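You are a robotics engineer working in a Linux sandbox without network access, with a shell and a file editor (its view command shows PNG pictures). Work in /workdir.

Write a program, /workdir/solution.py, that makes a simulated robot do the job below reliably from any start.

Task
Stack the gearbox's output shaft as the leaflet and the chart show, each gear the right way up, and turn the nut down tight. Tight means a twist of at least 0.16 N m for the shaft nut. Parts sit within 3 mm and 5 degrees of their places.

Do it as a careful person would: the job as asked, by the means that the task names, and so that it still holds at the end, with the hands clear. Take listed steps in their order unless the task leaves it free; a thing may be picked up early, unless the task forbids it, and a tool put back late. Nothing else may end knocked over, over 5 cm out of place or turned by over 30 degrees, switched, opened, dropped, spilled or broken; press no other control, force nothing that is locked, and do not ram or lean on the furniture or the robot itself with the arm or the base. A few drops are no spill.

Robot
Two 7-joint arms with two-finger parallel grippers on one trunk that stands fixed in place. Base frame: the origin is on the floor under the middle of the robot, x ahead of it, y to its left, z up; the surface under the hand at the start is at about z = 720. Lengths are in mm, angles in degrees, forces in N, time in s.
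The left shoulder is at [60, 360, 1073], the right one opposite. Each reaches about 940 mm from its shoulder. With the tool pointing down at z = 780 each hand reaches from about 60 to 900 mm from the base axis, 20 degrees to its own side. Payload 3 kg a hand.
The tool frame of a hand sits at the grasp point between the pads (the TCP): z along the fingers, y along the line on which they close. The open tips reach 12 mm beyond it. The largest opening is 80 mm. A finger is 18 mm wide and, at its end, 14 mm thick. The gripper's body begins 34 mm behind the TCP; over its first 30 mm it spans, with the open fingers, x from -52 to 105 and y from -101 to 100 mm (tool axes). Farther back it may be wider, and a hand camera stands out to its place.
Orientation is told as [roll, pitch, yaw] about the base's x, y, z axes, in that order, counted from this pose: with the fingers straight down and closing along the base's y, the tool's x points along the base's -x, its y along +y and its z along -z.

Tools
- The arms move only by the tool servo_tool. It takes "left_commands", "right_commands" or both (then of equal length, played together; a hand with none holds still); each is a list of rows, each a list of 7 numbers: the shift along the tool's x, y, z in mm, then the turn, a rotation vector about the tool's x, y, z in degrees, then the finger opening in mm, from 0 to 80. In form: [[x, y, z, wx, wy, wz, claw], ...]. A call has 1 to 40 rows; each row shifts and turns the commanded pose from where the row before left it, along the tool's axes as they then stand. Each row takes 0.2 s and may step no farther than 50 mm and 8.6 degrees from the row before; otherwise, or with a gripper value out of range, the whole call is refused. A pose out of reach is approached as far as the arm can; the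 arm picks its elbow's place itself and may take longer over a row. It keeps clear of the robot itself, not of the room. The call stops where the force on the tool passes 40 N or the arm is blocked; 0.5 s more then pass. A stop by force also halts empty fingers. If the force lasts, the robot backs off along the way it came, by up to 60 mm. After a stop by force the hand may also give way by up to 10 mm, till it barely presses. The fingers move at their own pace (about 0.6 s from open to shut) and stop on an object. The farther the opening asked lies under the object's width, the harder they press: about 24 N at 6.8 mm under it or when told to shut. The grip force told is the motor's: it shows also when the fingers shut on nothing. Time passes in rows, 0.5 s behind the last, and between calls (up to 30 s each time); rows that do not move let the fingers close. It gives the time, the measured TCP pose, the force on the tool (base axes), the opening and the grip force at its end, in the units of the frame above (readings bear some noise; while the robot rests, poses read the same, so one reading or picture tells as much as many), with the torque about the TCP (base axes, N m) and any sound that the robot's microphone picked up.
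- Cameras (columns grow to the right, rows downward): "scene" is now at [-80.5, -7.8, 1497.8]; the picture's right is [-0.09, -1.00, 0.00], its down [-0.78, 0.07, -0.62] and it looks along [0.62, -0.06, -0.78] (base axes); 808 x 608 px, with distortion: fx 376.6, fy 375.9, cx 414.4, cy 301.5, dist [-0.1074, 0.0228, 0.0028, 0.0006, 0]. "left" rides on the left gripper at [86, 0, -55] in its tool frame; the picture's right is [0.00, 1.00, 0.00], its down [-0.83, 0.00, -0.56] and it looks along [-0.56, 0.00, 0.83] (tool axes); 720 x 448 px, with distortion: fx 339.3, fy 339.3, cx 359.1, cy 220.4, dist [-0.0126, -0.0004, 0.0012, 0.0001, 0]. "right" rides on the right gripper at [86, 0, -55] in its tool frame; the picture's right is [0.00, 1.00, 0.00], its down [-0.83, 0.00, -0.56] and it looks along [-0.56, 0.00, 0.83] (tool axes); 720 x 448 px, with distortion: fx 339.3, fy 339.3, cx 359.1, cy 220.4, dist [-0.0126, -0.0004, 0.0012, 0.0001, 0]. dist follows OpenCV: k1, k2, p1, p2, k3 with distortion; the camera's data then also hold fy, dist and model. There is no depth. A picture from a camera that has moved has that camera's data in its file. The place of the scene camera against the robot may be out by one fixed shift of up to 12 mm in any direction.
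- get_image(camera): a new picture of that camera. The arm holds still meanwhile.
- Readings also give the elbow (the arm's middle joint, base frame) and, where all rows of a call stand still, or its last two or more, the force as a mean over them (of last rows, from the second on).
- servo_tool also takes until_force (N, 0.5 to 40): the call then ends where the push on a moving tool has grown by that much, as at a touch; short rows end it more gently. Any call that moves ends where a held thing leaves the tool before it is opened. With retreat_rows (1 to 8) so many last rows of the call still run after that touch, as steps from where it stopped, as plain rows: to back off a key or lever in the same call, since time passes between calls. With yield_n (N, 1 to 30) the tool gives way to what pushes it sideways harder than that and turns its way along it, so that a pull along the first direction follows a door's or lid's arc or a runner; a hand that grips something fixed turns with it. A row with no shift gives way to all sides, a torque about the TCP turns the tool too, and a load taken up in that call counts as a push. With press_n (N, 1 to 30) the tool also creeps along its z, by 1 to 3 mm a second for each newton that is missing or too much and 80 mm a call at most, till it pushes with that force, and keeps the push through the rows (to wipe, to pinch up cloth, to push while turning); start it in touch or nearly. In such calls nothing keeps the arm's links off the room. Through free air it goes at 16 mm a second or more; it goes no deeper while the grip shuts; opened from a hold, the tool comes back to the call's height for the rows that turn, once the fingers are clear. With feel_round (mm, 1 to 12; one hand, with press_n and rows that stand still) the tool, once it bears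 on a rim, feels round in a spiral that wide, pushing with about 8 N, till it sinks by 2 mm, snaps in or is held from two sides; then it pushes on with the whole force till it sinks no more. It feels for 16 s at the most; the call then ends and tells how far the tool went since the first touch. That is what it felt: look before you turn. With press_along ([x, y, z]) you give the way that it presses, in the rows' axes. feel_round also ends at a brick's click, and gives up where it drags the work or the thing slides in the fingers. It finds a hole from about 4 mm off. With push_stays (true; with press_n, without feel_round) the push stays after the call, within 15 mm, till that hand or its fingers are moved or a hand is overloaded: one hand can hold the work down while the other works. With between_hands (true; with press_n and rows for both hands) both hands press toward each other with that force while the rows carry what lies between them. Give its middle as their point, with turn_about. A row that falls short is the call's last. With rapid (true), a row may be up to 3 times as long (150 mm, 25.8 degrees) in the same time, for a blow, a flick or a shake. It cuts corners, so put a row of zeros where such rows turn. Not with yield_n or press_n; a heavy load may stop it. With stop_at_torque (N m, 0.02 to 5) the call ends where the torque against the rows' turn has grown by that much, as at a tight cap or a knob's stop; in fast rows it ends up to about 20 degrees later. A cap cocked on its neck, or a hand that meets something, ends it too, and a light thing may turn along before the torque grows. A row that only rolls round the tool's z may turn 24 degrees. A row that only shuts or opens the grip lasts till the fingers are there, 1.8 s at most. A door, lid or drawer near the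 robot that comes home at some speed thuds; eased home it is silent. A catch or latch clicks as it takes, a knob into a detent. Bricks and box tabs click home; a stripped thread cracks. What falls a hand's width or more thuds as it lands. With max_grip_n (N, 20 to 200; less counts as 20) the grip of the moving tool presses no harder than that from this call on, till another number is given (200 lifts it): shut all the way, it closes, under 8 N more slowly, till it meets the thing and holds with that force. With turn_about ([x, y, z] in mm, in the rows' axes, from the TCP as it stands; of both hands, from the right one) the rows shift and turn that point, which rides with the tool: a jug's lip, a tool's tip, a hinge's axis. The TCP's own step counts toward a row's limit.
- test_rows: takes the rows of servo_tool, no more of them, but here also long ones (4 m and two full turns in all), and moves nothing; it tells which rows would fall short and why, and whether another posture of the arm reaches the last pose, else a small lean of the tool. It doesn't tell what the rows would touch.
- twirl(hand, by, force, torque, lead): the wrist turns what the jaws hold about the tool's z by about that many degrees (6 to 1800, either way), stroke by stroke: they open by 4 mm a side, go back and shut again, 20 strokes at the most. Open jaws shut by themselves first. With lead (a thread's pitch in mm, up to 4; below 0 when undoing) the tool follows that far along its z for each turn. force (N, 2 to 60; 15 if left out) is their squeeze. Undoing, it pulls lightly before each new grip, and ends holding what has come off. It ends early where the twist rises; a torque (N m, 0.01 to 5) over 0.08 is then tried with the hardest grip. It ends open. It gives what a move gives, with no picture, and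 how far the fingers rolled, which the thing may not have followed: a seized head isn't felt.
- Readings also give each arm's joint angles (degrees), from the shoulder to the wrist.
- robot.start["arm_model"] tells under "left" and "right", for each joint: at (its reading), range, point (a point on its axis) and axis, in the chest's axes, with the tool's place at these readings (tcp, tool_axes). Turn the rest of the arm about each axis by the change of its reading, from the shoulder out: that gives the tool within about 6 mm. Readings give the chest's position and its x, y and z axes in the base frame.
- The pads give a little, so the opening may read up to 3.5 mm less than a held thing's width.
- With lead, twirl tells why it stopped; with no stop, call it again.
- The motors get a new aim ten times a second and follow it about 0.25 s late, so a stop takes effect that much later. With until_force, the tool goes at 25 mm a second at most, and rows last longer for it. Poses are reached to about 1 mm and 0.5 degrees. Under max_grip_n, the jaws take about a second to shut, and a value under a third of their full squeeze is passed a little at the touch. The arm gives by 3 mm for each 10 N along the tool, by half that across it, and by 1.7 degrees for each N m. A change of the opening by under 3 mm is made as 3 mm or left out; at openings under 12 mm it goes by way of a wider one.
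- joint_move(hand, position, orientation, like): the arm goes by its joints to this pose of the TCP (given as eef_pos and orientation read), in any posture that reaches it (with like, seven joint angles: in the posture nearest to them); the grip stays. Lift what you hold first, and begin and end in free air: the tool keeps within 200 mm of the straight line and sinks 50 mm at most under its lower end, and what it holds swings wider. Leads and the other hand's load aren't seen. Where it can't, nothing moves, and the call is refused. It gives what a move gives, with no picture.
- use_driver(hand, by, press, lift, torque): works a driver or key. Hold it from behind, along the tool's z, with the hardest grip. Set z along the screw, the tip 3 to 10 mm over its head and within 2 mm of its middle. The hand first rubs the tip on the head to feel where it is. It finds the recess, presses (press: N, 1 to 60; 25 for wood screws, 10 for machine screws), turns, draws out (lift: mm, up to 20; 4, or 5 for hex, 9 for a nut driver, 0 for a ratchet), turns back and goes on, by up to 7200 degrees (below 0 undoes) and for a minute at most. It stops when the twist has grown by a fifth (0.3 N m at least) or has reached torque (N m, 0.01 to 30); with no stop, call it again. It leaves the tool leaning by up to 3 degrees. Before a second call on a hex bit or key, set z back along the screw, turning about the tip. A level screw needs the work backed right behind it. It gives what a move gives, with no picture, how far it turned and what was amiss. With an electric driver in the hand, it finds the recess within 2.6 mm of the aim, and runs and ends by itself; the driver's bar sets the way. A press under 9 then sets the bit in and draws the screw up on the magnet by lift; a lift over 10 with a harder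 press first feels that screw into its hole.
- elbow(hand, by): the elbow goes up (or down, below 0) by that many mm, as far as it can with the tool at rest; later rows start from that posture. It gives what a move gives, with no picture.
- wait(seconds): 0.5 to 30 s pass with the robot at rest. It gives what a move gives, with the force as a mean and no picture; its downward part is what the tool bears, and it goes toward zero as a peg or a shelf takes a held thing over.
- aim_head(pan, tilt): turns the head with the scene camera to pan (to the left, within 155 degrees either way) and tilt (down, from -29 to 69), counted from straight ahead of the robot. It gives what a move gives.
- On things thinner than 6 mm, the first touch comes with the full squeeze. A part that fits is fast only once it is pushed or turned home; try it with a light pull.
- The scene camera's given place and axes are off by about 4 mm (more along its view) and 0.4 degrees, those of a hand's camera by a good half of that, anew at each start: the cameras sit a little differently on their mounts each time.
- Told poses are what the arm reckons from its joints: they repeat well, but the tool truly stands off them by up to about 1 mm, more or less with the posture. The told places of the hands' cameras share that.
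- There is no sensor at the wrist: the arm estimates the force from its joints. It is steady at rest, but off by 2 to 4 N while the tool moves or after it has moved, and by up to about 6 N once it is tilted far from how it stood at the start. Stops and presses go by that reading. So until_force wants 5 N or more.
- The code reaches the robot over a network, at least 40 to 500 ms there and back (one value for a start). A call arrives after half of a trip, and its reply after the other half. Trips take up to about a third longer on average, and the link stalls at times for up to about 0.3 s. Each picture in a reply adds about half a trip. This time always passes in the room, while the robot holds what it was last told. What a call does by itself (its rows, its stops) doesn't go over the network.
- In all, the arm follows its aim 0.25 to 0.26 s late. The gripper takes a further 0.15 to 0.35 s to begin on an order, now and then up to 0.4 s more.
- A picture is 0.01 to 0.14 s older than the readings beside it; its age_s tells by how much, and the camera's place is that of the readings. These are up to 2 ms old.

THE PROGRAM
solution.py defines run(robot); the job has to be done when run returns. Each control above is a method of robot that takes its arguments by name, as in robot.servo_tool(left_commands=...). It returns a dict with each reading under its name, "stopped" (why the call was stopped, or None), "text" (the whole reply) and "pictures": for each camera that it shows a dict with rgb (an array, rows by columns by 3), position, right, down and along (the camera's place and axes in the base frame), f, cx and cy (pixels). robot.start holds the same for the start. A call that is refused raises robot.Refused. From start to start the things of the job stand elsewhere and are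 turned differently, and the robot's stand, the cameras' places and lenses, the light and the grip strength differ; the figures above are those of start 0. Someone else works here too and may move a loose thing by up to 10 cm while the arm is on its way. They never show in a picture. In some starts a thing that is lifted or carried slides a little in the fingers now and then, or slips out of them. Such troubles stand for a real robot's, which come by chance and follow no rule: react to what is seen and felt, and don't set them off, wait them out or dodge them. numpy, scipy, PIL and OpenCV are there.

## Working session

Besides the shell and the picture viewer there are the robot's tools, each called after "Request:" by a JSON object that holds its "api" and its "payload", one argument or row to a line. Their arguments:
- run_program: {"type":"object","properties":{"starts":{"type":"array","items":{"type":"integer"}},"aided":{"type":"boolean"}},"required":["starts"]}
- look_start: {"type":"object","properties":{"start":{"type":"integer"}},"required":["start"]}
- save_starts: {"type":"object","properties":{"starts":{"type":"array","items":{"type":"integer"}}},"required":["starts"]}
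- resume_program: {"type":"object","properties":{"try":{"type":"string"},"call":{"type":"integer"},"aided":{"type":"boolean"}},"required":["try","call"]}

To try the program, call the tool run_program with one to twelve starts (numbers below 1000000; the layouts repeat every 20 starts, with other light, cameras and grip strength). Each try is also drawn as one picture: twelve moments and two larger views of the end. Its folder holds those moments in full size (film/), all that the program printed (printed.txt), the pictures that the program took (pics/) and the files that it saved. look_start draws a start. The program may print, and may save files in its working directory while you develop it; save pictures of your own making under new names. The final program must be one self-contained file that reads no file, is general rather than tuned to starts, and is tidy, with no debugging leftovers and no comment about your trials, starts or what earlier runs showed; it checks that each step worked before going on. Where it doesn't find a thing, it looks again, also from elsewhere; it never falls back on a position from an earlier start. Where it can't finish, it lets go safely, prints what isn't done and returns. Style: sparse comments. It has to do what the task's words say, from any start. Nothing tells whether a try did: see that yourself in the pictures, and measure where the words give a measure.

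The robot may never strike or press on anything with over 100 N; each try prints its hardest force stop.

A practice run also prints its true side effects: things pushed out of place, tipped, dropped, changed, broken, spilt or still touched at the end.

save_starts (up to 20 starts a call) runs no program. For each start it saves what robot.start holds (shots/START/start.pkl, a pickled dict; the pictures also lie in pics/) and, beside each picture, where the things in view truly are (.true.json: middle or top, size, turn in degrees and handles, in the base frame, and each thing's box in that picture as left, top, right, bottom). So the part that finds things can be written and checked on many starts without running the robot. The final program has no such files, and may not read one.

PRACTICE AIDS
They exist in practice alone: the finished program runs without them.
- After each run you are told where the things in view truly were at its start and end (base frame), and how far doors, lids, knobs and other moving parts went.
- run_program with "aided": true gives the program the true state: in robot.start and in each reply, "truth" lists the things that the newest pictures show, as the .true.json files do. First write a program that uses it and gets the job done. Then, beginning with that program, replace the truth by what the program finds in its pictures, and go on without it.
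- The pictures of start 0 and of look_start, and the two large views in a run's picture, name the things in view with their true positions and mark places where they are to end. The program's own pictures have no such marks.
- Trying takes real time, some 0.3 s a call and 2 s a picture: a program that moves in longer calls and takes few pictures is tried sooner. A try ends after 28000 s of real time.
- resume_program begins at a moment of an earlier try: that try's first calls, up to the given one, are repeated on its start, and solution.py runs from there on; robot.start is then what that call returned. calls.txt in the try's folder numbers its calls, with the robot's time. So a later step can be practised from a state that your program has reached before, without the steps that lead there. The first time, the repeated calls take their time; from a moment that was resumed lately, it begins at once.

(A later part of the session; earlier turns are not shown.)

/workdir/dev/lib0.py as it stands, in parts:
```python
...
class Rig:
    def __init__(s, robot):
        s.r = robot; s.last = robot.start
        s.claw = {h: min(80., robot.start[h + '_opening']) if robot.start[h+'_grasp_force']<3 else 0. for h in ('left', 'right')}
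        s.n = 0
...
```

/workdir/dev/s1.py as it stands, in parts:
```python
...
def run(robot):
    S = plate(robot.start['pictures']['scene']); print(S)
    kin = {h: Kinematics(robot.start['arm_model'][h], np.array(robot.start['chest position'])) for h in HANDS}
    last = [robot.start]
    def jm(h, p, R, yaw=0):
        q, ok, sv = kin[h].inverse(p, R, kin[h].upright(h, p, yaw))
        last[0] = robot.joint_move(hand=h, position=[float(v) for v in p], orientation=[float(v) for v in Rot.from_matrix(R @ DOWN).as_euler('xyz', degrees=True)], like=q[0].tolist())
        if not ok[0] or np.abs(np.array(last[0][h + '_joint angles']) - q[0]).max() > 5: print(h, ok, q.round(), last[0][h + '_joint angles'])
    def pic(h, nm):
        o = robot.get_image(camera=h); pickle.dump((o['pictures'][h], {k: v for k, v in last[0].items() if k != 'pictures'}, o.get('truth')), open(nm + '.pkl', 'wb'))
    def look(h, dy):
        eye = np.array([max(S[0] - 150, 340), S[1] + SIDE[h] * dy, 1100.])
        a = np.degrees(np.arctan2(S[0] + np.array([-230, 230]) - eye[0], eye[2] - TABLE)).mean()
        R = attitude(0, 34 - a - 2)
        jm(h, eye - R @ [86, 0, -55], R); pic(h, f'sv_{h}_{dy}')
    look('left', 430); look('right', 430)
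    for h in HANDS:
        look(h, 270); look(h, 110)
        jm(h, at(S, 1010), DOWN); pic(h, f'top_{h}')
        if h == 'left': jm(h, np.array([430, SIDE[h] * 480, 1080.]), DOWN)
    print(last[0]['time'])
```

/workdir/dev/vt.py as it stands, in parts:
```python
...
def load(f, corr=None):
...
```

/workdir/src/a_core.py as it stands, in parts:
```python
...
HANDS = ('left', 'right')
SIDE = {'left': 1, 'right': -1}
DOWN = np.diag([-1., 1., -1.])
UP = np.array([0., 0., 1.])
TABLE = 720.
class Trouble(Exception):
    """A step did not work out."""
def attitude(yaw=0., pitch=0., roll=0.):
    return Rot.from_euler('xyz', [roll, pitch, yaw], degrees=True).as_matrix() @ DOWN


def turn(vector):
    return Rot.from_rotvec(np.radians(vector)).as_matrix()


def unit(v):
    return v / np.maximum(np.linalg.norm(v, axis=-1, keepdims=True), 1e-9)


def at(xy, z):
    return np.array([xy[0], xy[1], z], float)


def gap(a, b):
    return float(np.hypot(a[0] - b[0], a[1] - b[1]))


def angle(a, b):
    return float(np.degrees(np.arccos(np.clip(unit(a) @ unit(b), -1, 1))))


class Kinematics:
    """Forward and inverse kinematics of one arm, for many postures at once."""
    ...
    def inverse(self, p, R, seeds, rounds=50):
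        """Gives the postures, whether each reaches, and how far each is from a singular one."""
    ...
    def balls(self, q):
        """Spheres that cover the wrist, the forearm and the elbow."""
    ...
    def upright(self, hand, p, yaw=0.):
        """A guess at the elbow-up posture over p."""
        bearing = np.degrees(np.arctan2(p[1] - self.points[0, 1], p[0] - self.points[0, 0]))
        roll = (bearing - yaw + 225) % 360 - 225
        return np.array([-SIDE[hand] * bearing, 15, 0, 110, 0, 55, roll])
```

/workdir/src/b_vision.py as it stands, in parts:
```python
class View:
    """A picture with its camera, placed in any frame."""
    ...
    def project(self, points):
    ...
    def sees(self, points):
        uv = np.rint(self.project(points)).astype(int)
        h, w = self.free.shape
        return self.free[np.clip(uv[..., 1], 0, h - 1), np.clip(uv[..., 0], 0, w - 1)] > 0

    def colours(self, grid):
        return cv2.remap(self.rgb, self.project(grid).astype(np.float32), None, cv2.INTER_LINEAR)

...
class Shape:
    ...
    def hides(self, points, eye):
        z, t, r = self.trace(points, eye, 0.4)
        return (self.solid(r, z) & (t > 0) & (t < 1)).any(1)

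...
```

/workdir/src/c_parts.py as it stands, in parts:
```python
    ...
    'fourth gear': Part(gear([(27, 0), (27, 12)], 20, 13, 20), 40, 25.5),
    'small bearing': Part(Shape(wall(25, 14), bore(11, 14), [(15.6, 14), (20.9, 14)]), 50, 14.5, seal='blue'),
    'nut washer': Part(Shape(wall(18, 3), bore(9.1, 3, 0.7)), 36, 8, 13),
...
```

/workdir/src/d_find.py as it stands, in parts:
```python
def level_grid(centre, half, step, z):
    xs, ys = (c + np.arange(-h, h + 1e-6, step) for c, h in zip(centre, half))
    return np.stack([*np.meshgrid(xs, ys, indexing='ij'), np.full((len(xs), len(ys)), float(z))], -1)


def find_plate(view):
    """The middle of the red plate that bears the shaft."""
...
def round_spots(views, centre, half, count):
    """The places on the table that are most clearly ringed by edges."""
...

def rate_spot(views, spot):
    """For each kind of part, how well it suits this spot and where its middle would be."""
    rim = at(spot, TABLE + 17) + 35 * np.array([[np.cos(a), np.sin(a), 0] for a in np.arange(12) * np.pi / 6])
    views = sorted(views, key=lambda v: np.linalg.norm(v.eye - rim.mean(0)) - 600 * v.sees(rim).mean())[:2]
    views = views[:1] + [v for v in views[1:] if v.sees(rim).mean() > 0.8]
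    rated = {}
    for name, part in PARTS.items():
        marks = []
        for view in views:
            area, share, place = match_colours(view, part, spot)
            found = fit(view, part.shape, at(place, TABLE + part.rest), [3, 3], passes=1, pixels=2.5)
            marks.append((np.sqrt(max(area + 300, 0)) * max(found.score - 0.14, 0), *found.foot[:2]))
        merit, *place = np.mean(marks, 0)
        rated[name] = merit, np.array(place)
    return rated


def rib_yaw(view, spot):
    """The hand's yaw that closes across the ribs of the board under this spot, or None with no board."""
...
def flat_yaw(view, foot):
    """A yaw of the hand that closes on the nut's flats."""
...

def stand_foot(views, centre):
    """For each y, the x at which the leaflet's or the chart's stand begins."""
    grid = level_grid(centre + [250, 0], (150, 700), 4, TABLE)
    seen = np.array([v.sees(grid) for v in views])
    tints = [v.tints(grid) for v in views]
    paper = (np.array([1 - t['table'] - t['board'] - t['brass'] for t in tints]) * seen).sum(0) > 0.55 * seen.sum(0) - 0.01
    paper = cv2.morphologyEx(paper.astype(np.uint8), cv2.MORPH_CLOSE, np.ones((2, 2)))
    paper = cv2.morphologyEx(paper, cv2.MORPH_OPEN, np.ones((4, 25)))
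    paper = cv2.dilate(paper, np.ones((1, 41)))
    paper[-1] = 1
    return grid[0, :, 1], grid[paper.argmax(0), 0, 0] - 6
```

View /workdir/v/a.png

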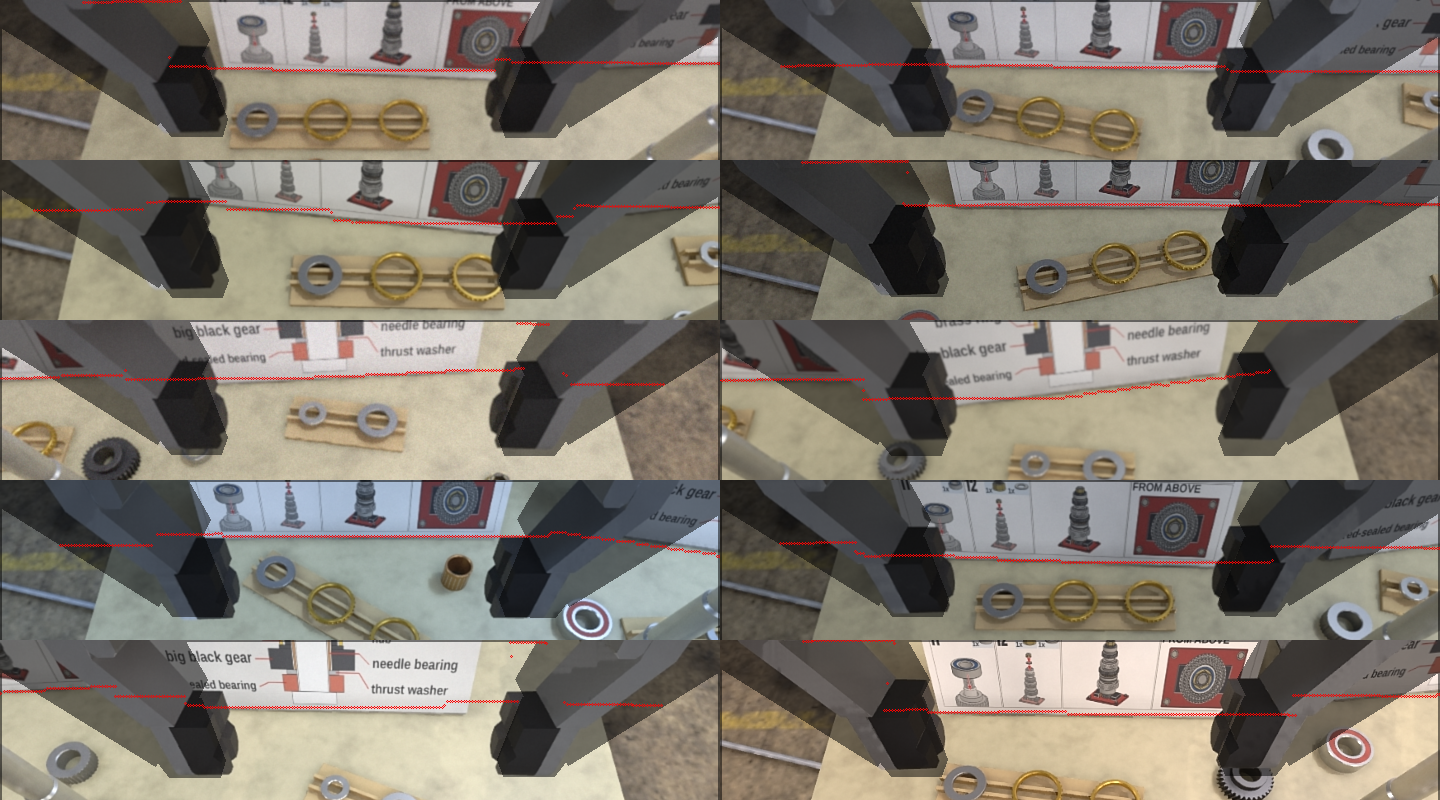

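```bash
cd /workdir; cat > src/e_arm.py <<'EOF'


def box(*sides):
    """Points on the surface of a box, about 13 mm apart."""
    points = np.stack(np.meshgrid(*[np.linspace(a, b, int((b - a) / 13) + 2) for a, b in sides]), -1).reshape(-1, 3)
    return points[np.isclose(points[:, :, None], sides).any((1, 2))]


def fingers(opening):
    return np.array([(x, s * (opening / 2 + y), z) for s in (-1, 1) for x in (-9, 0, 9)
                     for y, z in ((0, 12), (7, 12), (15, 12), (0, -6), (18, -6), (27, -22))])


BODY = np.concatenate([box((-26, 26), (-102, 102), (-108, -34)), box((-52, -26), (-16, 16), (-85, -45)),
                       box((77, 111), (-24, 24), (-85, -50)), box((26, 77), (-14, 14), (-105, -70)),
                       box((-40, 40), (-40, 40), (-165, -110)), box((-70, -25), (25, 70), (-150, -108))])
SPHERE = unit(box((-32, 32), (-32, 32), (-32, 32)))
CRUISE = TIP + 87


class Relief:
    """The heights of all that stands on the table."""
    STEP, CORNER, MARGINS = 2., np.array([60., -850.]), ((3, 1.5), (8, 5), (18, 14))

    def __init__(self, stands):
        self.grid = level_grid(self.CORNER + [520, 850], (520, 850), self.STEP, 0)[..., :2]
        beyond = self.grid[..., 0] - np.interp(self.grid[..., 1], *stands)
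        self.height = (TABLE + np.clip(2.3 * beyond, 0, 275)).astype(np.float32)

    def add_disc(self, centre, radius, top):
        self.height[(np.linalg.norm(self.grid - centre[:2], axis=2) < radius) & (self.height < top)] = top

    def add_block(self, centre, half, top, yaw=0.):
        local = (self.grid - centre[:2]) @ turn([0, 0, yaw])[:2, :2]
        self.height[(abs(local) < half).all(2) & (self.height < top)] = top

    def room(self, points, sideways_only=False):
        """For each set of points, how many of the margins it keeps."""
        cell = np.rint((points[..., :2] - self.CORNER) / self.STEP).astype(int)
        i, j = np.moveaxis(np.clip(cell, 0, np.array(self.height.shape) - 1), -1, 0)
        kept = 0
        for beside, above in self.MARGINS:
            n = 2 * int(np.ceil(beside / self.STEP)) + 1
            grown = cv2.dilate(self.height, cv2.getStructuringElement(cv2.MORPH_ELLIPSE, (n, n)))
            kept = kept + (points[..., 2] > grown[i, j] + (0 if sideways_only else above)).all(-1)
        return kept


Plan = namedtuple('Plan', 'cost arm p R q')


class Arm:
    def __init__(self, job, hand):
        self.job, self.robot, self.hand = job, job.robot, hand
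        start = self.robot.start
        self.kin = Kinematics(start['arm_model'][hand], np.array(start['chest position']))
        self.aim = p, R = self.pose
        told = View(start['pictures'][hand])
        self.eye, self.lens_axes = R.T @ (told.eye - p), Rot.from_matrix(told.axes @ R).as_matrix()
        self.claw, self.parked = 80., False
        self.shaft = self.posture = None

    def read(self, name):
        return np.array(self.job.reply[f'{self.hand}_{name}'], float)

    @property
    def pose(self):
        return self.read('eef_pos'), attitude(*self.read('orientation')[::-1])

    def view(self):
        p, R = self.pose
        view = View(self.robot.get_image(camera=self.hand)['pictures'][self.hand], p + R @ self.eye, self.lens_axes @ R.T)
        half = self.read('opening') / 2
        pad = [(x, y, z) for x in (2 if self.claw == 0 else -10, 9.5) for y, z in ((0.5, 11.5), (15, 11.5), (18, -8), (0.5, -8))]
        shank = [(x, y, z) for x in (-11, 11) for y, z in ((4, -8), (16, 6), (48, -38), (6, -38))]
        for corners in (pad, shank):
            for s in (-1, 1):
                outline = view.project(p + ((np.array(corners) + [0, half, 0]) * [1, s, 1]) @ R.T)
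                cv2.fillConvexPoly(view.free, cv2.convexHull(np.rint(outline).astype(np.int32)), 0)
        grid = level_grid(self.job.centre, (190, 520), 8, TABLE)
        view.table = np.median(view.colours(grid)[view.sees(grid)], 0)
        return view

    def play(self, rows, **options):
        for i in range(0, len(rows), 40):
            self.job.reply = self.robot.servo_tool(**{f'{self.hand}_commands': rows[i:i + 40]}, **options)
            if self.job.reply['stopped']:
                self.aim = self.pose
                return self.job.reply['stopped']
        return None

    def line(self, p, R=None, step=45., **options):
        """A straight move. With a stop asked for in the options it tells whether it was stopped."""
        start, now = self.aim
        R = now if R is None else R
        spin = np.degrees(Rot.from_matrix(now.T @ R).as_rotvec())
        n = int(max(np.linalg.norm(p - start) / step, np.linalg.norm(spin) / 8)) + 1
        rows = [[*((now @ turn(spin * i / n)).T @ (p - start) / n).tolist(), *(spin / n).tolist(), float(self.claw)]
                for i in range(n)]
        self.aim = p, R
        stop = self.play(rows, **options)
        if stop and not options:
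            raise Trouble(stop)
        if not options and np.linalg.norm(self.pose[0] - p) > 6:
            self.aim = self.pose
            raise Trouble(f'the {self.hand} arm fell short')
        return bool(stop)

    def rise(self, z, **options):
        return self.line(at(self.aim[0], z), **options)

    def grip(self, opening):
        self.claw = float(min(opening, 80))
        self.play([[0, 0, 0, 0, 0, 0, self.claw]])

    def swing(self, p, R, like):
        """A move through free air into the posture next to like."""
        q = self.kin.inverse(p, R, like)[0][0]
        self.parked = False
        self.job.reply = self.robot.joint_move(hand=self.hand, position=p.tolist(), like=q.tolist(),
                                               orientation=Rot.from_matrix(R @ DOWN).as_euler('xyz', degrees=True).tolist())
        self.aim = p, R
        if self.job.reply['stopped'] or np.linalg.norm(self.pose[0] - p) > 6:
            self.aim = self.pose
            raise Trouble(self.job.reply['stopped'] or f'the {self.hand} arm fell short')

    def park(self):
        if not self.parked:
            p = np.array([400., SIDE[self.hand] * 500, CRUISE + 40])
            self.swing(p, DOWN, self.kin.upright(self.hand, p))
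            self.parked = True

    def settle(self, point, target):
        """The joints come to rest in small steps: tries poses close by till this point of the tool is on target."""
        (p, R), misses = self.aim, []
        for i in range(16):
            now, Q = self.pose
            misses.append(now - self.aim[0])
            if gap(now + Q @ point, target) < 0.22 + 0.02 * i:
                break
            Q = turn([0, 0, self.job.rng.uniform(-2, 2)]) @ R
            self.line(at(target - Q @ point - np.sum(misses, 0) / (len(misses) + 0.5), p[2] + self.job.rng.uniform(0, 2)), Q)

    def plan(self, relief, p, R, cost, opening, seeds):
        """The cheapest of these tool poses that the arm reaches and that leaves room all round."""
        q, reached, agility = self.kin.inverse(p, R, seeds)
        p, R, cost, q, agility = (a[reached] for a in (p, R, cost, q, agility))
        if not len(q):
            return Plan(np.inf, self, None, None, None)
        centres, radii = self.kin.balls(q)
        limb = (centres[:, :, None] + radii[:, None, None] * SPHERE).reshape(len(q), -1, 3)
        tips, body = (p[:, None] + local @ R.transpose(0, 2, 1) for local in (fingers(opening), BODY))
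        spare = np.minimum(q - self.kin.limits[:, 0], self.kin.limits[:, 1] - q).min(1)
        cost = (cost + np.array([np.inf, 1.5, 0.3, 0])[relief.room(tips, True)]
                + np.array([np.inf, 5, 1, 0])[relief.room(body)] + np.array([np.inf, 9, 2, 0])[relief.room(limb)]
                + 0.2 * np.maximum(20 - spare, 0) + 40 * np.maximum(0.2 - agility, 0))
        best = cost.argmin()
        return Plan(cost[best], self, p[best], R[best], q[best])
EOF
cat > src/f_job.py <<'EOF'


Loose = namedtuple('Loose', 'name place rest yaw')


class Job:
    def __init__(self, robot):
        self.robot, self.reply = robot, robot.start
        self.rng = np.random.default_rng(0)
        self.arms = [Arm(self, hand) for hand in HANDS]
        self.centre = self.stands = None
        self.loose = []
        self.done = 0

    def give_way(self, arm):
        for other in self.arms:
            if other is not arm:
                other.park()

    # Finding things

    def find_shaft(self):
        self.centre = find_plate(View(self.robot.start['pictures']['scene']))
        for pan, tilt in ((0, 50), (20, 45), (-20, 45)):
            if self.centre is not None:
                return
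            self.give_way(None)
            self.reply = self.robot.aim_head(pan=pan, tilt=tilt)
            self.centre = find_plate(View(self.robot.get_image(camera='scene')['pictures']['scene']))
        if self.centre is None:
            raise Trouble('the shaft was not found')

    def calibrate(self, arm):
        """Views of the bare shaft give the camera's place on the hand, and the shaft's place for this arm."""
        self.give_way(arm)
        arm.swing(at(self.centre, CRUISE), DOWN, arm.kin.upright(arm.hand, self.centre))
        arm.posture = arm.read('joint angles')
        view = arm.view()
        found = max((fit(view, SHAFT, at(self.centre + [x, y], SHOULDER), [9, 9, 3, 0.5, 0.5])
                     for x in (-16, 0, 16) for y in (-16, 0, 16)), key=lambda f: f.score)
        top, shots = found.foot + SHAFT.height * found.R[:, 2], []
        for yaw, z in ((0, 25), (50, 25), (-50, 25), (0, 10), (0, -8)):
            if found.score < 0.2:
                raise Trouble('the shaft was not seen clearly')
            arm.line(at(top, TIP + z), attitude(yaw))
            p, R = arm.pose
            found = fit(arm.view(), SHAFT, top - SHAFT.height * UP, [4, 4, 4, 0.8, 0.8], passes=3)
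            shots.append((p, R, R.T @ (found.foot + 140 * found.R[:, 2] - p) - arm.eye, R.T @ found.R[:, 2]))
        p, R, ray, lean = map(np.array, zip(*shots))
        level = Rot.from_rotvec(np.cross(lean, R[:, 2]).mean(0)).as_matrix()
        marks = p + np.einsum('nij,nj->ni', R, arm.eye + ray @ level.T)
        rise = SHOULDER + 140 - marks[:, 2].mean()
        terms = np.concatenate([np.c_[-Q[:2, :2], np.eye(2)] for Q in R])
        shift = np.r_[np.linalg.lstsq(terms, marks[:, :2].ravel(), rcond=None)[0][:2], -rise]
        arm.eye, arm.lens_axes = arm.eye + shift, arm.lens_axes @ level.T
        marks += R @ shift
        arm.shaft = marks[[0, 3, 4]].mean(0) - 140 * UP
        log('cal', arm.hand, shift, np.degrees(Rot.from_matrix(level).as_rotvec()), arm.shaft, (marks - arm.shaft - 140 * UP).round(2).tolist(), found.score)
        self.centre = arm.shaft[:2]
        arm.rise(CRUISE)

    def overlook(self, arm, y):
        eye = np.array([max(self.centre[0] - 150, 340), y, TABLE + 380])
        slant = np.degrees(np.arctan2(self.centre[0] + np.array([-230, 230]) - eye[0], 380)).mean()
        R = attitude(0, 32 - slant)
        p = eye - R @ arm.eye
        self.give_way(arm)
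        if arm.claw < 80:
            arm.grip(80)
        arm.swing(p, R, arm.kin.upright(arm.hand, p))
        return arm.view()

    def sweep(self, arm, shift=0):
        return [self.overlook(arm, self.centre[1] + SIDE[arm.hand] * (y + shift)) for y in (110, 270, 430)]

    def take_stock(self, views, first):
        """Matches the parts from this step on to what lies on the table."""
        self.stands = self.stands or stand_foot(views, self.centre)
        spots = [s for s in round_spots(views, self.centre, (260, 680), 34)
                 if s[0] < np.interp(s[1], *self.stands) and (abs(s - self.centre) > [40, 55]).any()]
        names = [name for name, _ in STACK[first:]]
        rated = [rate_spot(views, s) for s in spots[:len(names) + 6]]
        merits = np.array([[r[name][0] for r in rated] for name in names]).reshape(len(names), -1)
        self.loose = []
        for i, j in zip(*linear_sum_assignment(-merits)):
            if merits[i, j] > 2:
                place = rated[j][names[i]][1]
                self.loose.append(describe(best_views(views, place)[0], names[i], place))
        log('stock', len(self.loose), len(names), merits.max(1))

    def relief(self, without=None):
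        relief = Relief(self.stands)
        relief.add_block(self.centre, (52, 67), TABLE + 14)
        relief.add_block(self.centre, (28, 50), SHOULDER)
        for r, z in SHAFT.outer:
            relief.add_disc(self.centre, r + 1, SHOULDER + z)
        for name, seat in STACK[:self.done]:
            relief.add_disc(self.centre, PARTS[name].shape.radius + 2, SHOULDER + seat + PARTS[name].shape.height)
        for thing in self.loose:
            shape = PARTS[thing.name].shape
            if thing is not without:
                relief.add_disc(thing.place, shape.radius + 2, TABLE + thing.rest + shape.height)
                if thing.rest and not (without and without.rest):
                    relief.add_block(thing.place, (28, 50), TABLE + thing.rest, thing.yaw)
        return relief

    # Picking up

    def plan_pick(self, thing):
        part, relief, plans = PARTS[thing.name], self.relief(thing), []
        if thing.name == 'nut':
            yaws = [(thing.yaw + y, 0) for y in range(0, 360, 60)]
        elif thing.rest:
            yaws = [(thing.yaw + y + off, abs(off) / 15) for y in (0, 180) for off in (-24, -12, 0, 12, 24)
                    if abs(off) < part.width / 2]
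        else:
            yaws = [(y, 0) for y in range(0, 360, 15)]
        for arm in self.arms:
            across = -SIDE[arm.hand] * thing.place[1]
            options = []
            for yaw, cost in yaws:
                yaw = (yaw + 180) % 360 - 180
                for pitch in (0, -15, 15):
                    for elbow in (0, -30, 30):
                        options.append((grasp_point(thing) + abs(pitch) / 8 * UP, attitude(yaw, pitch),
                                        cost + abs(yaw) / 120 + abs(pitch) / 2 + abs(elbow) / 40 + across / 400,
                                        arm.kin.upright(arm.hand, thing.place, yaw) + [-elbow, 0, elbow, 0, 0, 0, 0]))
            p, R, cost, seeds = map(np.array, zip(*options))
            if across < 220:
                plans.append(arm.plan(relief, p, R, cost, min(80, part.width + 14), seeds))
        return min(plans, key=lambda plan: plan.cost)

    def pick(self, name):
        things = sorted((t for t in self.loose if t.name == name), key=lambda t: gap(t.place, self.centre))
        if not things:
            raise Trouble(f'no {name} was found')
        part = PARTS[name]
        for thing in things:
            cost, arm, p, R, q = self.plan_pick(thing)
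            if cost < np.inf:
                break
        else:
            raise Trouble(f'the {name} is out of reach')
        log('plan', name, thing.place - self.centre, arm.hand, cost, Rot.from_matrix(R @ DOWN).as_euler('xyz', degrees=True), q.round())
        self.give_way(arm)
        arm.swing(at(p, CRUISE), R, q)
        arm.claw = min(80, part.width + 14)
        arm.rise(TABLE + 90)
        view = arm.view()
        rated = rate_spot([view], thing.place)
        log('look', [(n, round(rated[n][0], 1)) for n in sorted(rated, key=lambda n: -rated[n][0])[:2]], rated[name][1] - thing.place)
        if rated[name][0] < max(2, 0.9 * max(merit for merit, _ in rated.values())):
            raise Trouble(f'the {name} is not where it was')
        self.loose = [t for t in self.loose if t is not thing]
        seen = describe(view, name, rated[name][1])
        if name == 'nut':
            R = turn([0, 0, (seen.yaw - thing.yaw + 30) % 60 - 30]) @ R
        p = p + grasp_point(seen) - grasp_point(thing)
        if arm.plan(self.relief(seen), p[None], R[None], np.zeros(1), arm.claw, arm.read('joint angles')).cost == np.inf:
            raise Trouble(f'there is no room round the {name}')
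        arm.line(at(p, TABLE + seen.rest + part.shape.height + 18), R, step=25)
        if arm.line(p, step=5, until_force=10):
            raise Trouble(f'the fingers met something beside the {name}')
        arm.grip(0)
        log('grip', arm.read('opening'), arm.read('grasp_force'), arm.read('force'))
        self.check_hold(arm, name)
        arm.rise(p[2] + 30, step=15)
        arm.rise(CRUISE)
        return arm, R.T @ (at(seen.place, TABLE + seen.rest) - p), R.T

    def check_hold(self, arm, name):
        if not -4 < arm.read('opening') - PARTS[name].width < 2:
            raise Trouble(f'the {name} is not in the fingers')

    # Putting on

    def hidden(self, view, shaft):
        """A test for the points that the shaft and the top of the stack hide."""
        solids = [(SHAFT, 0)] + [(PARTS[name].shape, seat) for name, seat in STACK[:self.done][-3:]]
        return lambda points: np.any([shape.hides(points - shaft - (z - 0.7) * UP, view.eye - shaft - (z - 0.7) * UP)
                                      for shape, z in solids], 0)

    def measure_hold(self, arm, name, foot, lean, span):
        """The held part's foot and axes in the tool's frame."""
        self.check_hold(arm, name)
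        view, (p, R) = arm.view(), arm.pose
        found = fit(view, PARTS[name].shape, p + R @ foot, span, R @ lean, self.hidden(view, arm.shaft), passes=3)
        log('hold', R.T @ (found.foot - p) - foot, (R.T @ found.R)[:2, 2] * 57.3, found.score)
        return R.T @ (found.foot - p), R.T @ found.R

    def thread(self, arm, name, seat, foot, lean):
        """Lowers the held part over the shaft as far as the hand can go."""
        def pose(z):
            R = Rot.from_rotvec(np.cross(DOWN @ lean[:, 2], UP)).as_matrix() @ DOWN if angle(lean[:, 2], -UP) > 1 else DOWN
            p = at(arm.shaft, z) - R @ foot
            return at(p, max(p[2], TIP - 30.5, SHOULDER + seat + 13.5)), R

        arm.swing(at(arm.shaft, CRUISE), DOWN, arm.posture)
        arm.line(*pose(TIP + 12))
        foot, lean = self.measure_hold(arm, name, foot, lean, [5, 2, 6, 2, 6])
        if PARTS[name].shape.bore < 12:
            arm.line(*pose(TIP + 2))
            arm.settle(foot, arm.shaft)
        if name == 'nut':
            return arm.line(*pose(TIP - 8), step=1.5, until_force=6)
        if name == 'small bearing':
            return arm.line(*pose(SHOULDER + seat + 6), step=3, until_force=12)
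        arm.line(*pose(TIP - 6), step=10) if PARTS[name].shape.bore > 12 else None
        if arm.line(*pose(SHOULDER + seat + 1.5), step=5, until_force=10):
            log('touch', arm.pose[0], arm.read('force'))
        elif PARTS[name].shape.bore > 15:
            foot, lean = self.measure_hold(arm, name, foot, lean, [3, 1, 4, 1, 4])
            arm.settle(foot, arm.shaft)
        log('release', arm.pose[0] + arm.pose[1] @ foot - arm.shaft, arm.read('force'))

    def locate(self, view, shaft, name, seat):
        """Where on the shaft the part is."""
        shape, hidden = PARTS[name].shape, self.hidden(view, shaft)
        play = min(shape.bore - 10, 7) if shape.bore > 16 else 2
        fits = [fit(view, shape, shaft + z * UP, [play, play, 7, 6, 6], hidden=hidden)
                for z in np.arange(seat + 4, min(seat + 150, 182), 12)]
        fits.append(fit(view, shape, shaft + seat * UP, [1, 1, 2, 1, 1], hidden=hidden))
        log('scan', np.array([f.score for f in fits]))
        return max(fits, key=lambda f: f.score)

    def come_sideways(self, z, opening):
        """Brings a hand to the shaft from the side where it has most room down to height z."""
        self.done, done = 0, self.done
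        relief, plans = self.relief(), []
        self.done = done
        for arm in self.arms:
            R = np.repeat([attitude(yaw, 75) for yaw in range(0, 360, 10)], 10, 0)
            p = at(self.centre, z) - 6 * unit(R[:, :, 2] * [1, 1, 0])
            seeds = arm.posture + self.rng.uniform(-1, 1, (len(R), 7)) * [40, 20, 40, 20, 150, 50, 130] + [0, 25, 0, 0, 0, 20, -45]
            plans.append(arm.plan(relief, p, R, np.zeros(len(R)), opening, seeds))
        return min(plans, key=lambda plan: plan.cost)
EOF
python3 - <<'EOF'
s=open('/workdir/src/d_find.py').read()
s=s.replace('''def rate_spot(views, spot):
    """For each kind of part, how well it suits this spot and where its middle would be."""
''','''def best_views(views, spot):
''').replace('''    views = views[:1] + [v for v in views[1:] if v.sees(rim).mean() > 0.8]
    rated = {}''','''    return views[:1] + [v for v in views[1:] if v.sees(rim).mean() > 0.8]


def rate_spot(views, spot):
    """For each kind of part, how well it suits this spot and where its middle would be."""
    views, rated = best_views(views, spot), {}''')
s=s.replace('''def stand_foot(''','''Loose = namedtuple('Loose', 'name place rest yaw')


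def describe(view, name, place):
    if name == 'nut':
        return Loose(name, place, 0, flat_yaw(view, fit(view, PARTS[name].shape, at(place, TABLE), [3, 3]).foot))
    yaw = rib_yaw(view, place) if PARTS[name].rest else None
    return Loose(name, place, 0 if yaw is None else PARTS[name].rest, yaw)


def grasp_point(thing):
    return at(thing.place, TABLE + max(thing.rest + PARTS[thing.name].grip, 13.5))


def stand_foot(''')
open('/workdir/src/d_find.py','w').write(s)
s=open('/workdir/src/f_job.py').read()
s=s.replace("Loose = namedtuple('Loose', 'name place rest yaw')\n\n\n","")
open('/workdir/src/f_job.py','w').write(s)
EOF
cat > dev/pl.py <<'EOF'
import pickle, glob, sys, time, json
for f in sorted(glob.glob('/workdir/src/*.py')): exec(open(f).read())
np.set_printoptions(suppress=True, linewidth=200, precision=2)
TN = {'large ball bearing': 'large bearing', 'brass synchro ring': 'brass ring', 'synchro hub': 'hub', 'shift sleeve': 'sleeve', 'spacer ring': 'spacer', 'small ball bearing': 'small bearing'}
SS = np.load('/workdir/dev/shafts.npy') - [7, 0]
def log(*a): pass
class Rb: pass
def mk(st):
    r = Rb(); r.start = pickle.load(open(f'/workdir/shots/{st}/start.pkl', 'rb')); j = Job(r); j.centre = SS[st]; j.stands = (np.array([0, 1.]), SS[st][0] + np.array([215, 215.]))
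    for t in json.load(open(f'/workdir/shots/{st}/pics/000_scene.true.json'))['things']:
        n = TN.get(t['name'], t['name']); j.loose.append(Loose(n, np.array(t['centre'][:2]), PARTS[n].rest, t['yaw'] + 90))
    for a in j.arms: a.posture = a.kin.inverse(at(j.centre, CRUISE), DOWN, a.kin.upright(a.hand, j.centre))[0][0]; a.shaft = at(j.centre, SHOULDER)
    return j
def eul(R): return Rot.from_matrix(R @ DOWN).as_euler('xyz', degrees=True).round()
if __name__ == '__main__':
  for st in map(int, sys.argv[1:]):
    j = mk(st); t = time.time()
    for z in (776, 765):
        p = j.come_sideways(z, 34); print(st, 'side', z, round(p.cost, 1), p.arm.hand, p.R is not None and (eul(p.R), p.q.round()), round(time.time() - t, 1))
    for n, _ in STACK[:-1]:
        th = min((t for t in j.loose if t.name == n), key=lambda t: gap(t.place, j.centre)); t = time.time(); p = j.plan_pick(th)
        if p.cost > 1.6: print('   ', st, n, (th.place - j.centre), round(p.cost, 1), p.arm.hand, p.R is not None and (eul(p.R), p.q.round()), round(time.time() - t, 1))
        j.loose = [t for t in j.loose if t is not th]; j.done += 1
EOF
export OMP_NUM_THREADS=1; (python3 dev/pl.py 0 1 2 3 4 5 6 7 8 9 > v/p0.txt &  python3 dev/pl.py 10 11 12 13 14 15 16 17 18 19 > v/p1.txt; wait); cat v/p0.txt v/p1.txt | sed 's/array//g; s/  */ /g'
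```

```text
0 side 776 inf left (([-0., 75., 20.]), ([ 29., 82., -20., 43., 63., 123., 34.])) 0.7
0 side 765 inf left (([-0., 75., 20.]), ([ 24., 83., -7., 41., 52., 119., 36.])) 1.4
 0 needle bearing [ 27. -88.] 3.2 right (([ 0., 0., 105.]), ([ 28., 38., -0., 118., -0., 24., -77.])) 0.6
 0 fourth gear [100. -78.] 3.6 right (([0., 0., 0.]), ([ 9., 48., 17., 100., -23., 35., 40.])) 0.5
1 side 776 inf left (([ 0., 75., 0.]), ([ 41., 70., -33., 72., 40., 125., -2.])) 0.7
1 side 765 inf left (([ 0., 75., 0.]), ([ 5., 67., 17., 74., 8., 113., 21.])) 1.3
 1 second gear [-162. 255.] 3.8 left (([ 0., 0., -90.]), ([-12., 24., 11., 147., 153., -10., 115.])) 0.5
 1 spacer [-150. -421.] 2.4 right (([0., 0., 0.]), ([ 17., 22., 0., 169., 0., -12., 17.])) 0.5
 1 nut washer [ 46. -115.] inf left (([ 0., 0., -5.]), ([ 41., 39., -5., 119., 9., 23., 24.])) 0.5
2 side 776 inf left (([ 0., 75., 30.]), ([ 11., 78., 6., 49., 42., 112., 39.])) 0.7
2 side 765 inf left (([ 0., 75., 30.]), ([ 14., 80., -0., 46., 47., 114., 38.])) 1.3
3 side 776 inf left (([ 0., 75., 30.]), ([ 19., 78., 9., 50., 46., 105., 44.])) 0.6
3 side 765 inf left (([ 0., 75., 30.]), ([ 33., 82., -22., 46., 75., 116., 39.])) 1.3
 3 hub [ 82. -40.] 15.1 left (([ 0., -15., 165.]), ([ 29., 73., 15., 49., -10., 72., -155.])) 0.6
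 3 spacer [ 2. -90.] 9.2 right (([ 0., -15., 90.]), ([ 8., 37., 14., 127., 26., 13., -95.])) 0.6
4 side 776 inf left (([ 0., 75., 30.]), ([ 14., 79., 7., 48., 44., 110., 41.])) 0.7
4 side 765 inf left (([ 0., 75., 30.]), ([ 26., 83., -20., 44., 68., 119., 37.])) 1.3
 4 hub [122. -11.] 8.7 left (([-0., 15., 30.]), ([ 33., 67., -10., 61., 25., 63., 44.])) 0.6
5 side 776 inf left (([ 0., 75., 0.]), ([ 54., 79., -38., 56., 67., 130., 19.])) 0.7
5 side 765 inf left (([ 0., 75., 0.]), ([ 19., 77., 27., 59., 16., 110., 38.])) 1.3
 5 needle bearing [-121. 327.] 4.2 left (([ 0., 0., -120.]), ([ 19., 26., 9., 147., 152., -8., 115.])) 0.5
 5 small bearing [-137. -337.] 8.4 right (([ 0., -15., 30.]), ([ 9., 19., -10., 162., 143., 18., -173.])) 0.5
6 side 776 inf left (([ 0., 75., 10.]), ([ 17., 90., 9., 26., 30., 129., 37.])) 0.6
6 side 765 inf left (([-0., 75., 20.]), ([ 21., 76., -6., 53., 46., 117., 30.])) 1.3
7 side 776 inf left (([ 0., 75., 50.]), ([ 21., 78., -23., 53., 79., 111., 40.])) 0.6
7 side 765 inf left (([ 0., 75., 50.]), ([ 23., 81., -28., 51., 85., 113., 40.])) 1.2
 7 brass ring [170. 131.] 1.9 left (([ 0., 0., 12.]), ([16., 72., -6., 52., 7., 56., 22.])) 0.4
8 side 776 inf left (([ 0., 75., 30.]), ([ 14., 87., 9., 33., 43., 114., 47.])) 0.7
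8 side 765 inf left (([ 0., 75., 40.]), ([ 26., 76., -17., 57., 70., 110., 37.])) 1.3
 8 spacer [148. -62.] 14.8 right (([ 0., 15., 0.]), ([22., 81., 2., 34., 4., 79., 21.])) 0.5
9 side 776 inf left (([ 0., 75., 40.]), ([ 19., 75., -5., 54., 60., 106., 40.])) 0.6
9 side 765 inf left (([ 0., 75., 40.]), ([ 24., 78., -16., 52., 70., 110., 39.])) 1.3
 9 third gear [-5. 96.] 8.7 left (([ 0., -15., -60.]), ([ 7., 40., 16., 122., -3., 7., -39.])) 0.5
 9 fourth gear [140. -98.] 2.5 right (([0., 0., 0.]), ([ 8., 61., 18., 75., -22., 47., 32.])) 0.5
10 side 776 inf left (([ 0., 75., 50.]), ([ 26., 77., -20., 54., 81., 106., 43.])) 0.7
10 side 765 inf left (([ 0., 75., 50.]), ([ 30., 81., -31., 52., 91., 110., 42.])) 1.4
 10 third gear [95. 46.] 3.0 left (([ 0., 0., -165.]), ([ 21., 61., 7., 72., -8., 47., -136.])) 0.6
 10 spacer [112. -61.] 11.5 right (([ 0., -15., 135.]), ([ 18., 69., 4., 58., 11., 60., -121.])) 0.5
11 side 776 inf left (([ 0., 75., 0.]), ([ 41., 69., -33., 75., 39., 124., -3.])) 0.7
11 side 765 inf left (([ 0., 75., 0.]), ([ 5., 65., 17., 77., 8., 111., 21.])) 1.4
 11 needle bearing [-108. 239.] 1.6 left (([0., 0., 0.]), ([ -5., 19., -0., 167., -1., -6., -4.])) 0.5
 11 fourth gear [-67. -81.] 1.7 right (([ 0., 0., 60.]), ([ 51., 36., 0., 123., 0., 21., -9.])) 0.6
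 11 small bearing [-81. 30.] 14.6 right (([ -0., -15., 15.]), ([ 68., 45., -10., 111., -15., 14., 61.])) 0.6
12 side 776 inf left (([ 0., 75., 40.]), ([ 23., 77., -6., 52., 65., 104., 43.])) 0.7
12 side 765 inf left (([ 0., 75., 40.]), ([ 27., 79., -14., 50., 72., 107., 42.])) 1.3
 12 fourth gear [ 94. -46.] 11.2 right (([ 0., -15., 135.]), ([ 33., 54., -15., 85., 33., 52., -135.])) 0.6
13 side 776 inf left (([ 0., 75., 30.]), ([ 8., 75., 5., 53., 40., 113., 36.])) 0.6
13 side 765 inf left (([ 0., 75., 30.]), ([ 12., 77., -2., 51., 46., 115., 34.])) 1.3
 13 large bearing [ 98. -15.] 11.8 left (([-0., 15., 30.]), ([15., 58., 9., 79., 5., 53., 47.])) 0.6
 13 nut washer [ 74. -103.] 1.6 right (([ 0., 0., -10.]), ([ 15., 56., 18., 87., -23., 41., 53.])) 0.4
14 side 776 inf left (([ 0., 75., 0.]), ([ 44., 77., -35., 59., 52., 130., 8.])) 0.7
14 side 765 inf left (([ 0., 75., 0.]), ([ 11., 74., 22., 62., 11., 115., 30.])) 1.3
 14 hub [-77. -58.] 8.6 right (([ -0., -15., 15.]), ([ 64., 35., -19., 140., -21., -6., 56.])) 0.6
 14 second gear [-124. 196.] 2.6 left (([0., 0., 0.]), ([ 20., 17., 1., 166., 5., -4., 17.])) 0.5
15 side 776 inf left (([ 0., 75., 10.]), ([ 29., 80., -2., 44., 45., 119., 35.])) 0.7
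15 side 765 inf left (([ 0., 75., 10.]), ([ 26., 82., 7., 42., 38., 117., 38.])) 1.4
 15 needle bearing [-132. 289.] 1.6 left (([0., 0., 0.]), ([ 22., 20., 1., 165., 6., -5., 18.])) 0.5
16 side 776 inf left (([ 0., 75., 0.]), ([ 9., 92., 33., 27., -2., 134., 32.])) 0.6
16 side 765 inf left (([ 0., 75., 10.]), ([ 10., 78., 11., 50., 21., 120., 28.])) 1.3
 16 hub [128. -14.] 8.0 left (([ 0., 0., -60.]), ([ 1., 54., 25., 95., -33., 39., -17.])) 0.6
17 side 776 inf left (([-0., 75., 20.]), ([ 23., 87., -39., 39., 68., 136., 21.])) 0.6
17 side 765 inf left (([-0., 75., 20.]), ([ 10., 83., -3., 39., 37., 126., 29.])) 1.2
 17 hub [ 94. -65.] 4.2 right (([ 0., 0., 150.]), ([ 25., 70., 18., 59., -21., 54., -105.])) 0.6
 17 spacer [-66. 19.] inf left (([0., 0., 0.]), ([ 25., 32., -2., 134., 6., 13., 18.])) 0.6
18 side 776 inf left (([ 0., 75., 50.]), ([ 27., 76., -21., 56., 82., 106., 42.])) 0.7
18 side 765 inf left (([ 0., 75., 50.]), ([ 32., 80., -31., 54., 91., 110., 42.])) 1.4
 18 fourth gear [-69. -37.] inf left (([0., 0., 0.]), ([ 48., 46., -9., 102., 12., 33., 32.])) 0.5
19 side 776 inf left (([ 0., 75., 10.]), ([ 18., 91., 16., 26., 27., 127., 41.])) 0.6
19 side 765 inf left (([-0., 75., 20.]), ([ 25., 76., -7., 54., 50., 116., 31.])) 1.3
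 19 large bearing [148. -80.] 2.2 left (([0., 0., 0.]), ([41., 66., -9., 66., 11., 50., 30.])) 0.6
```

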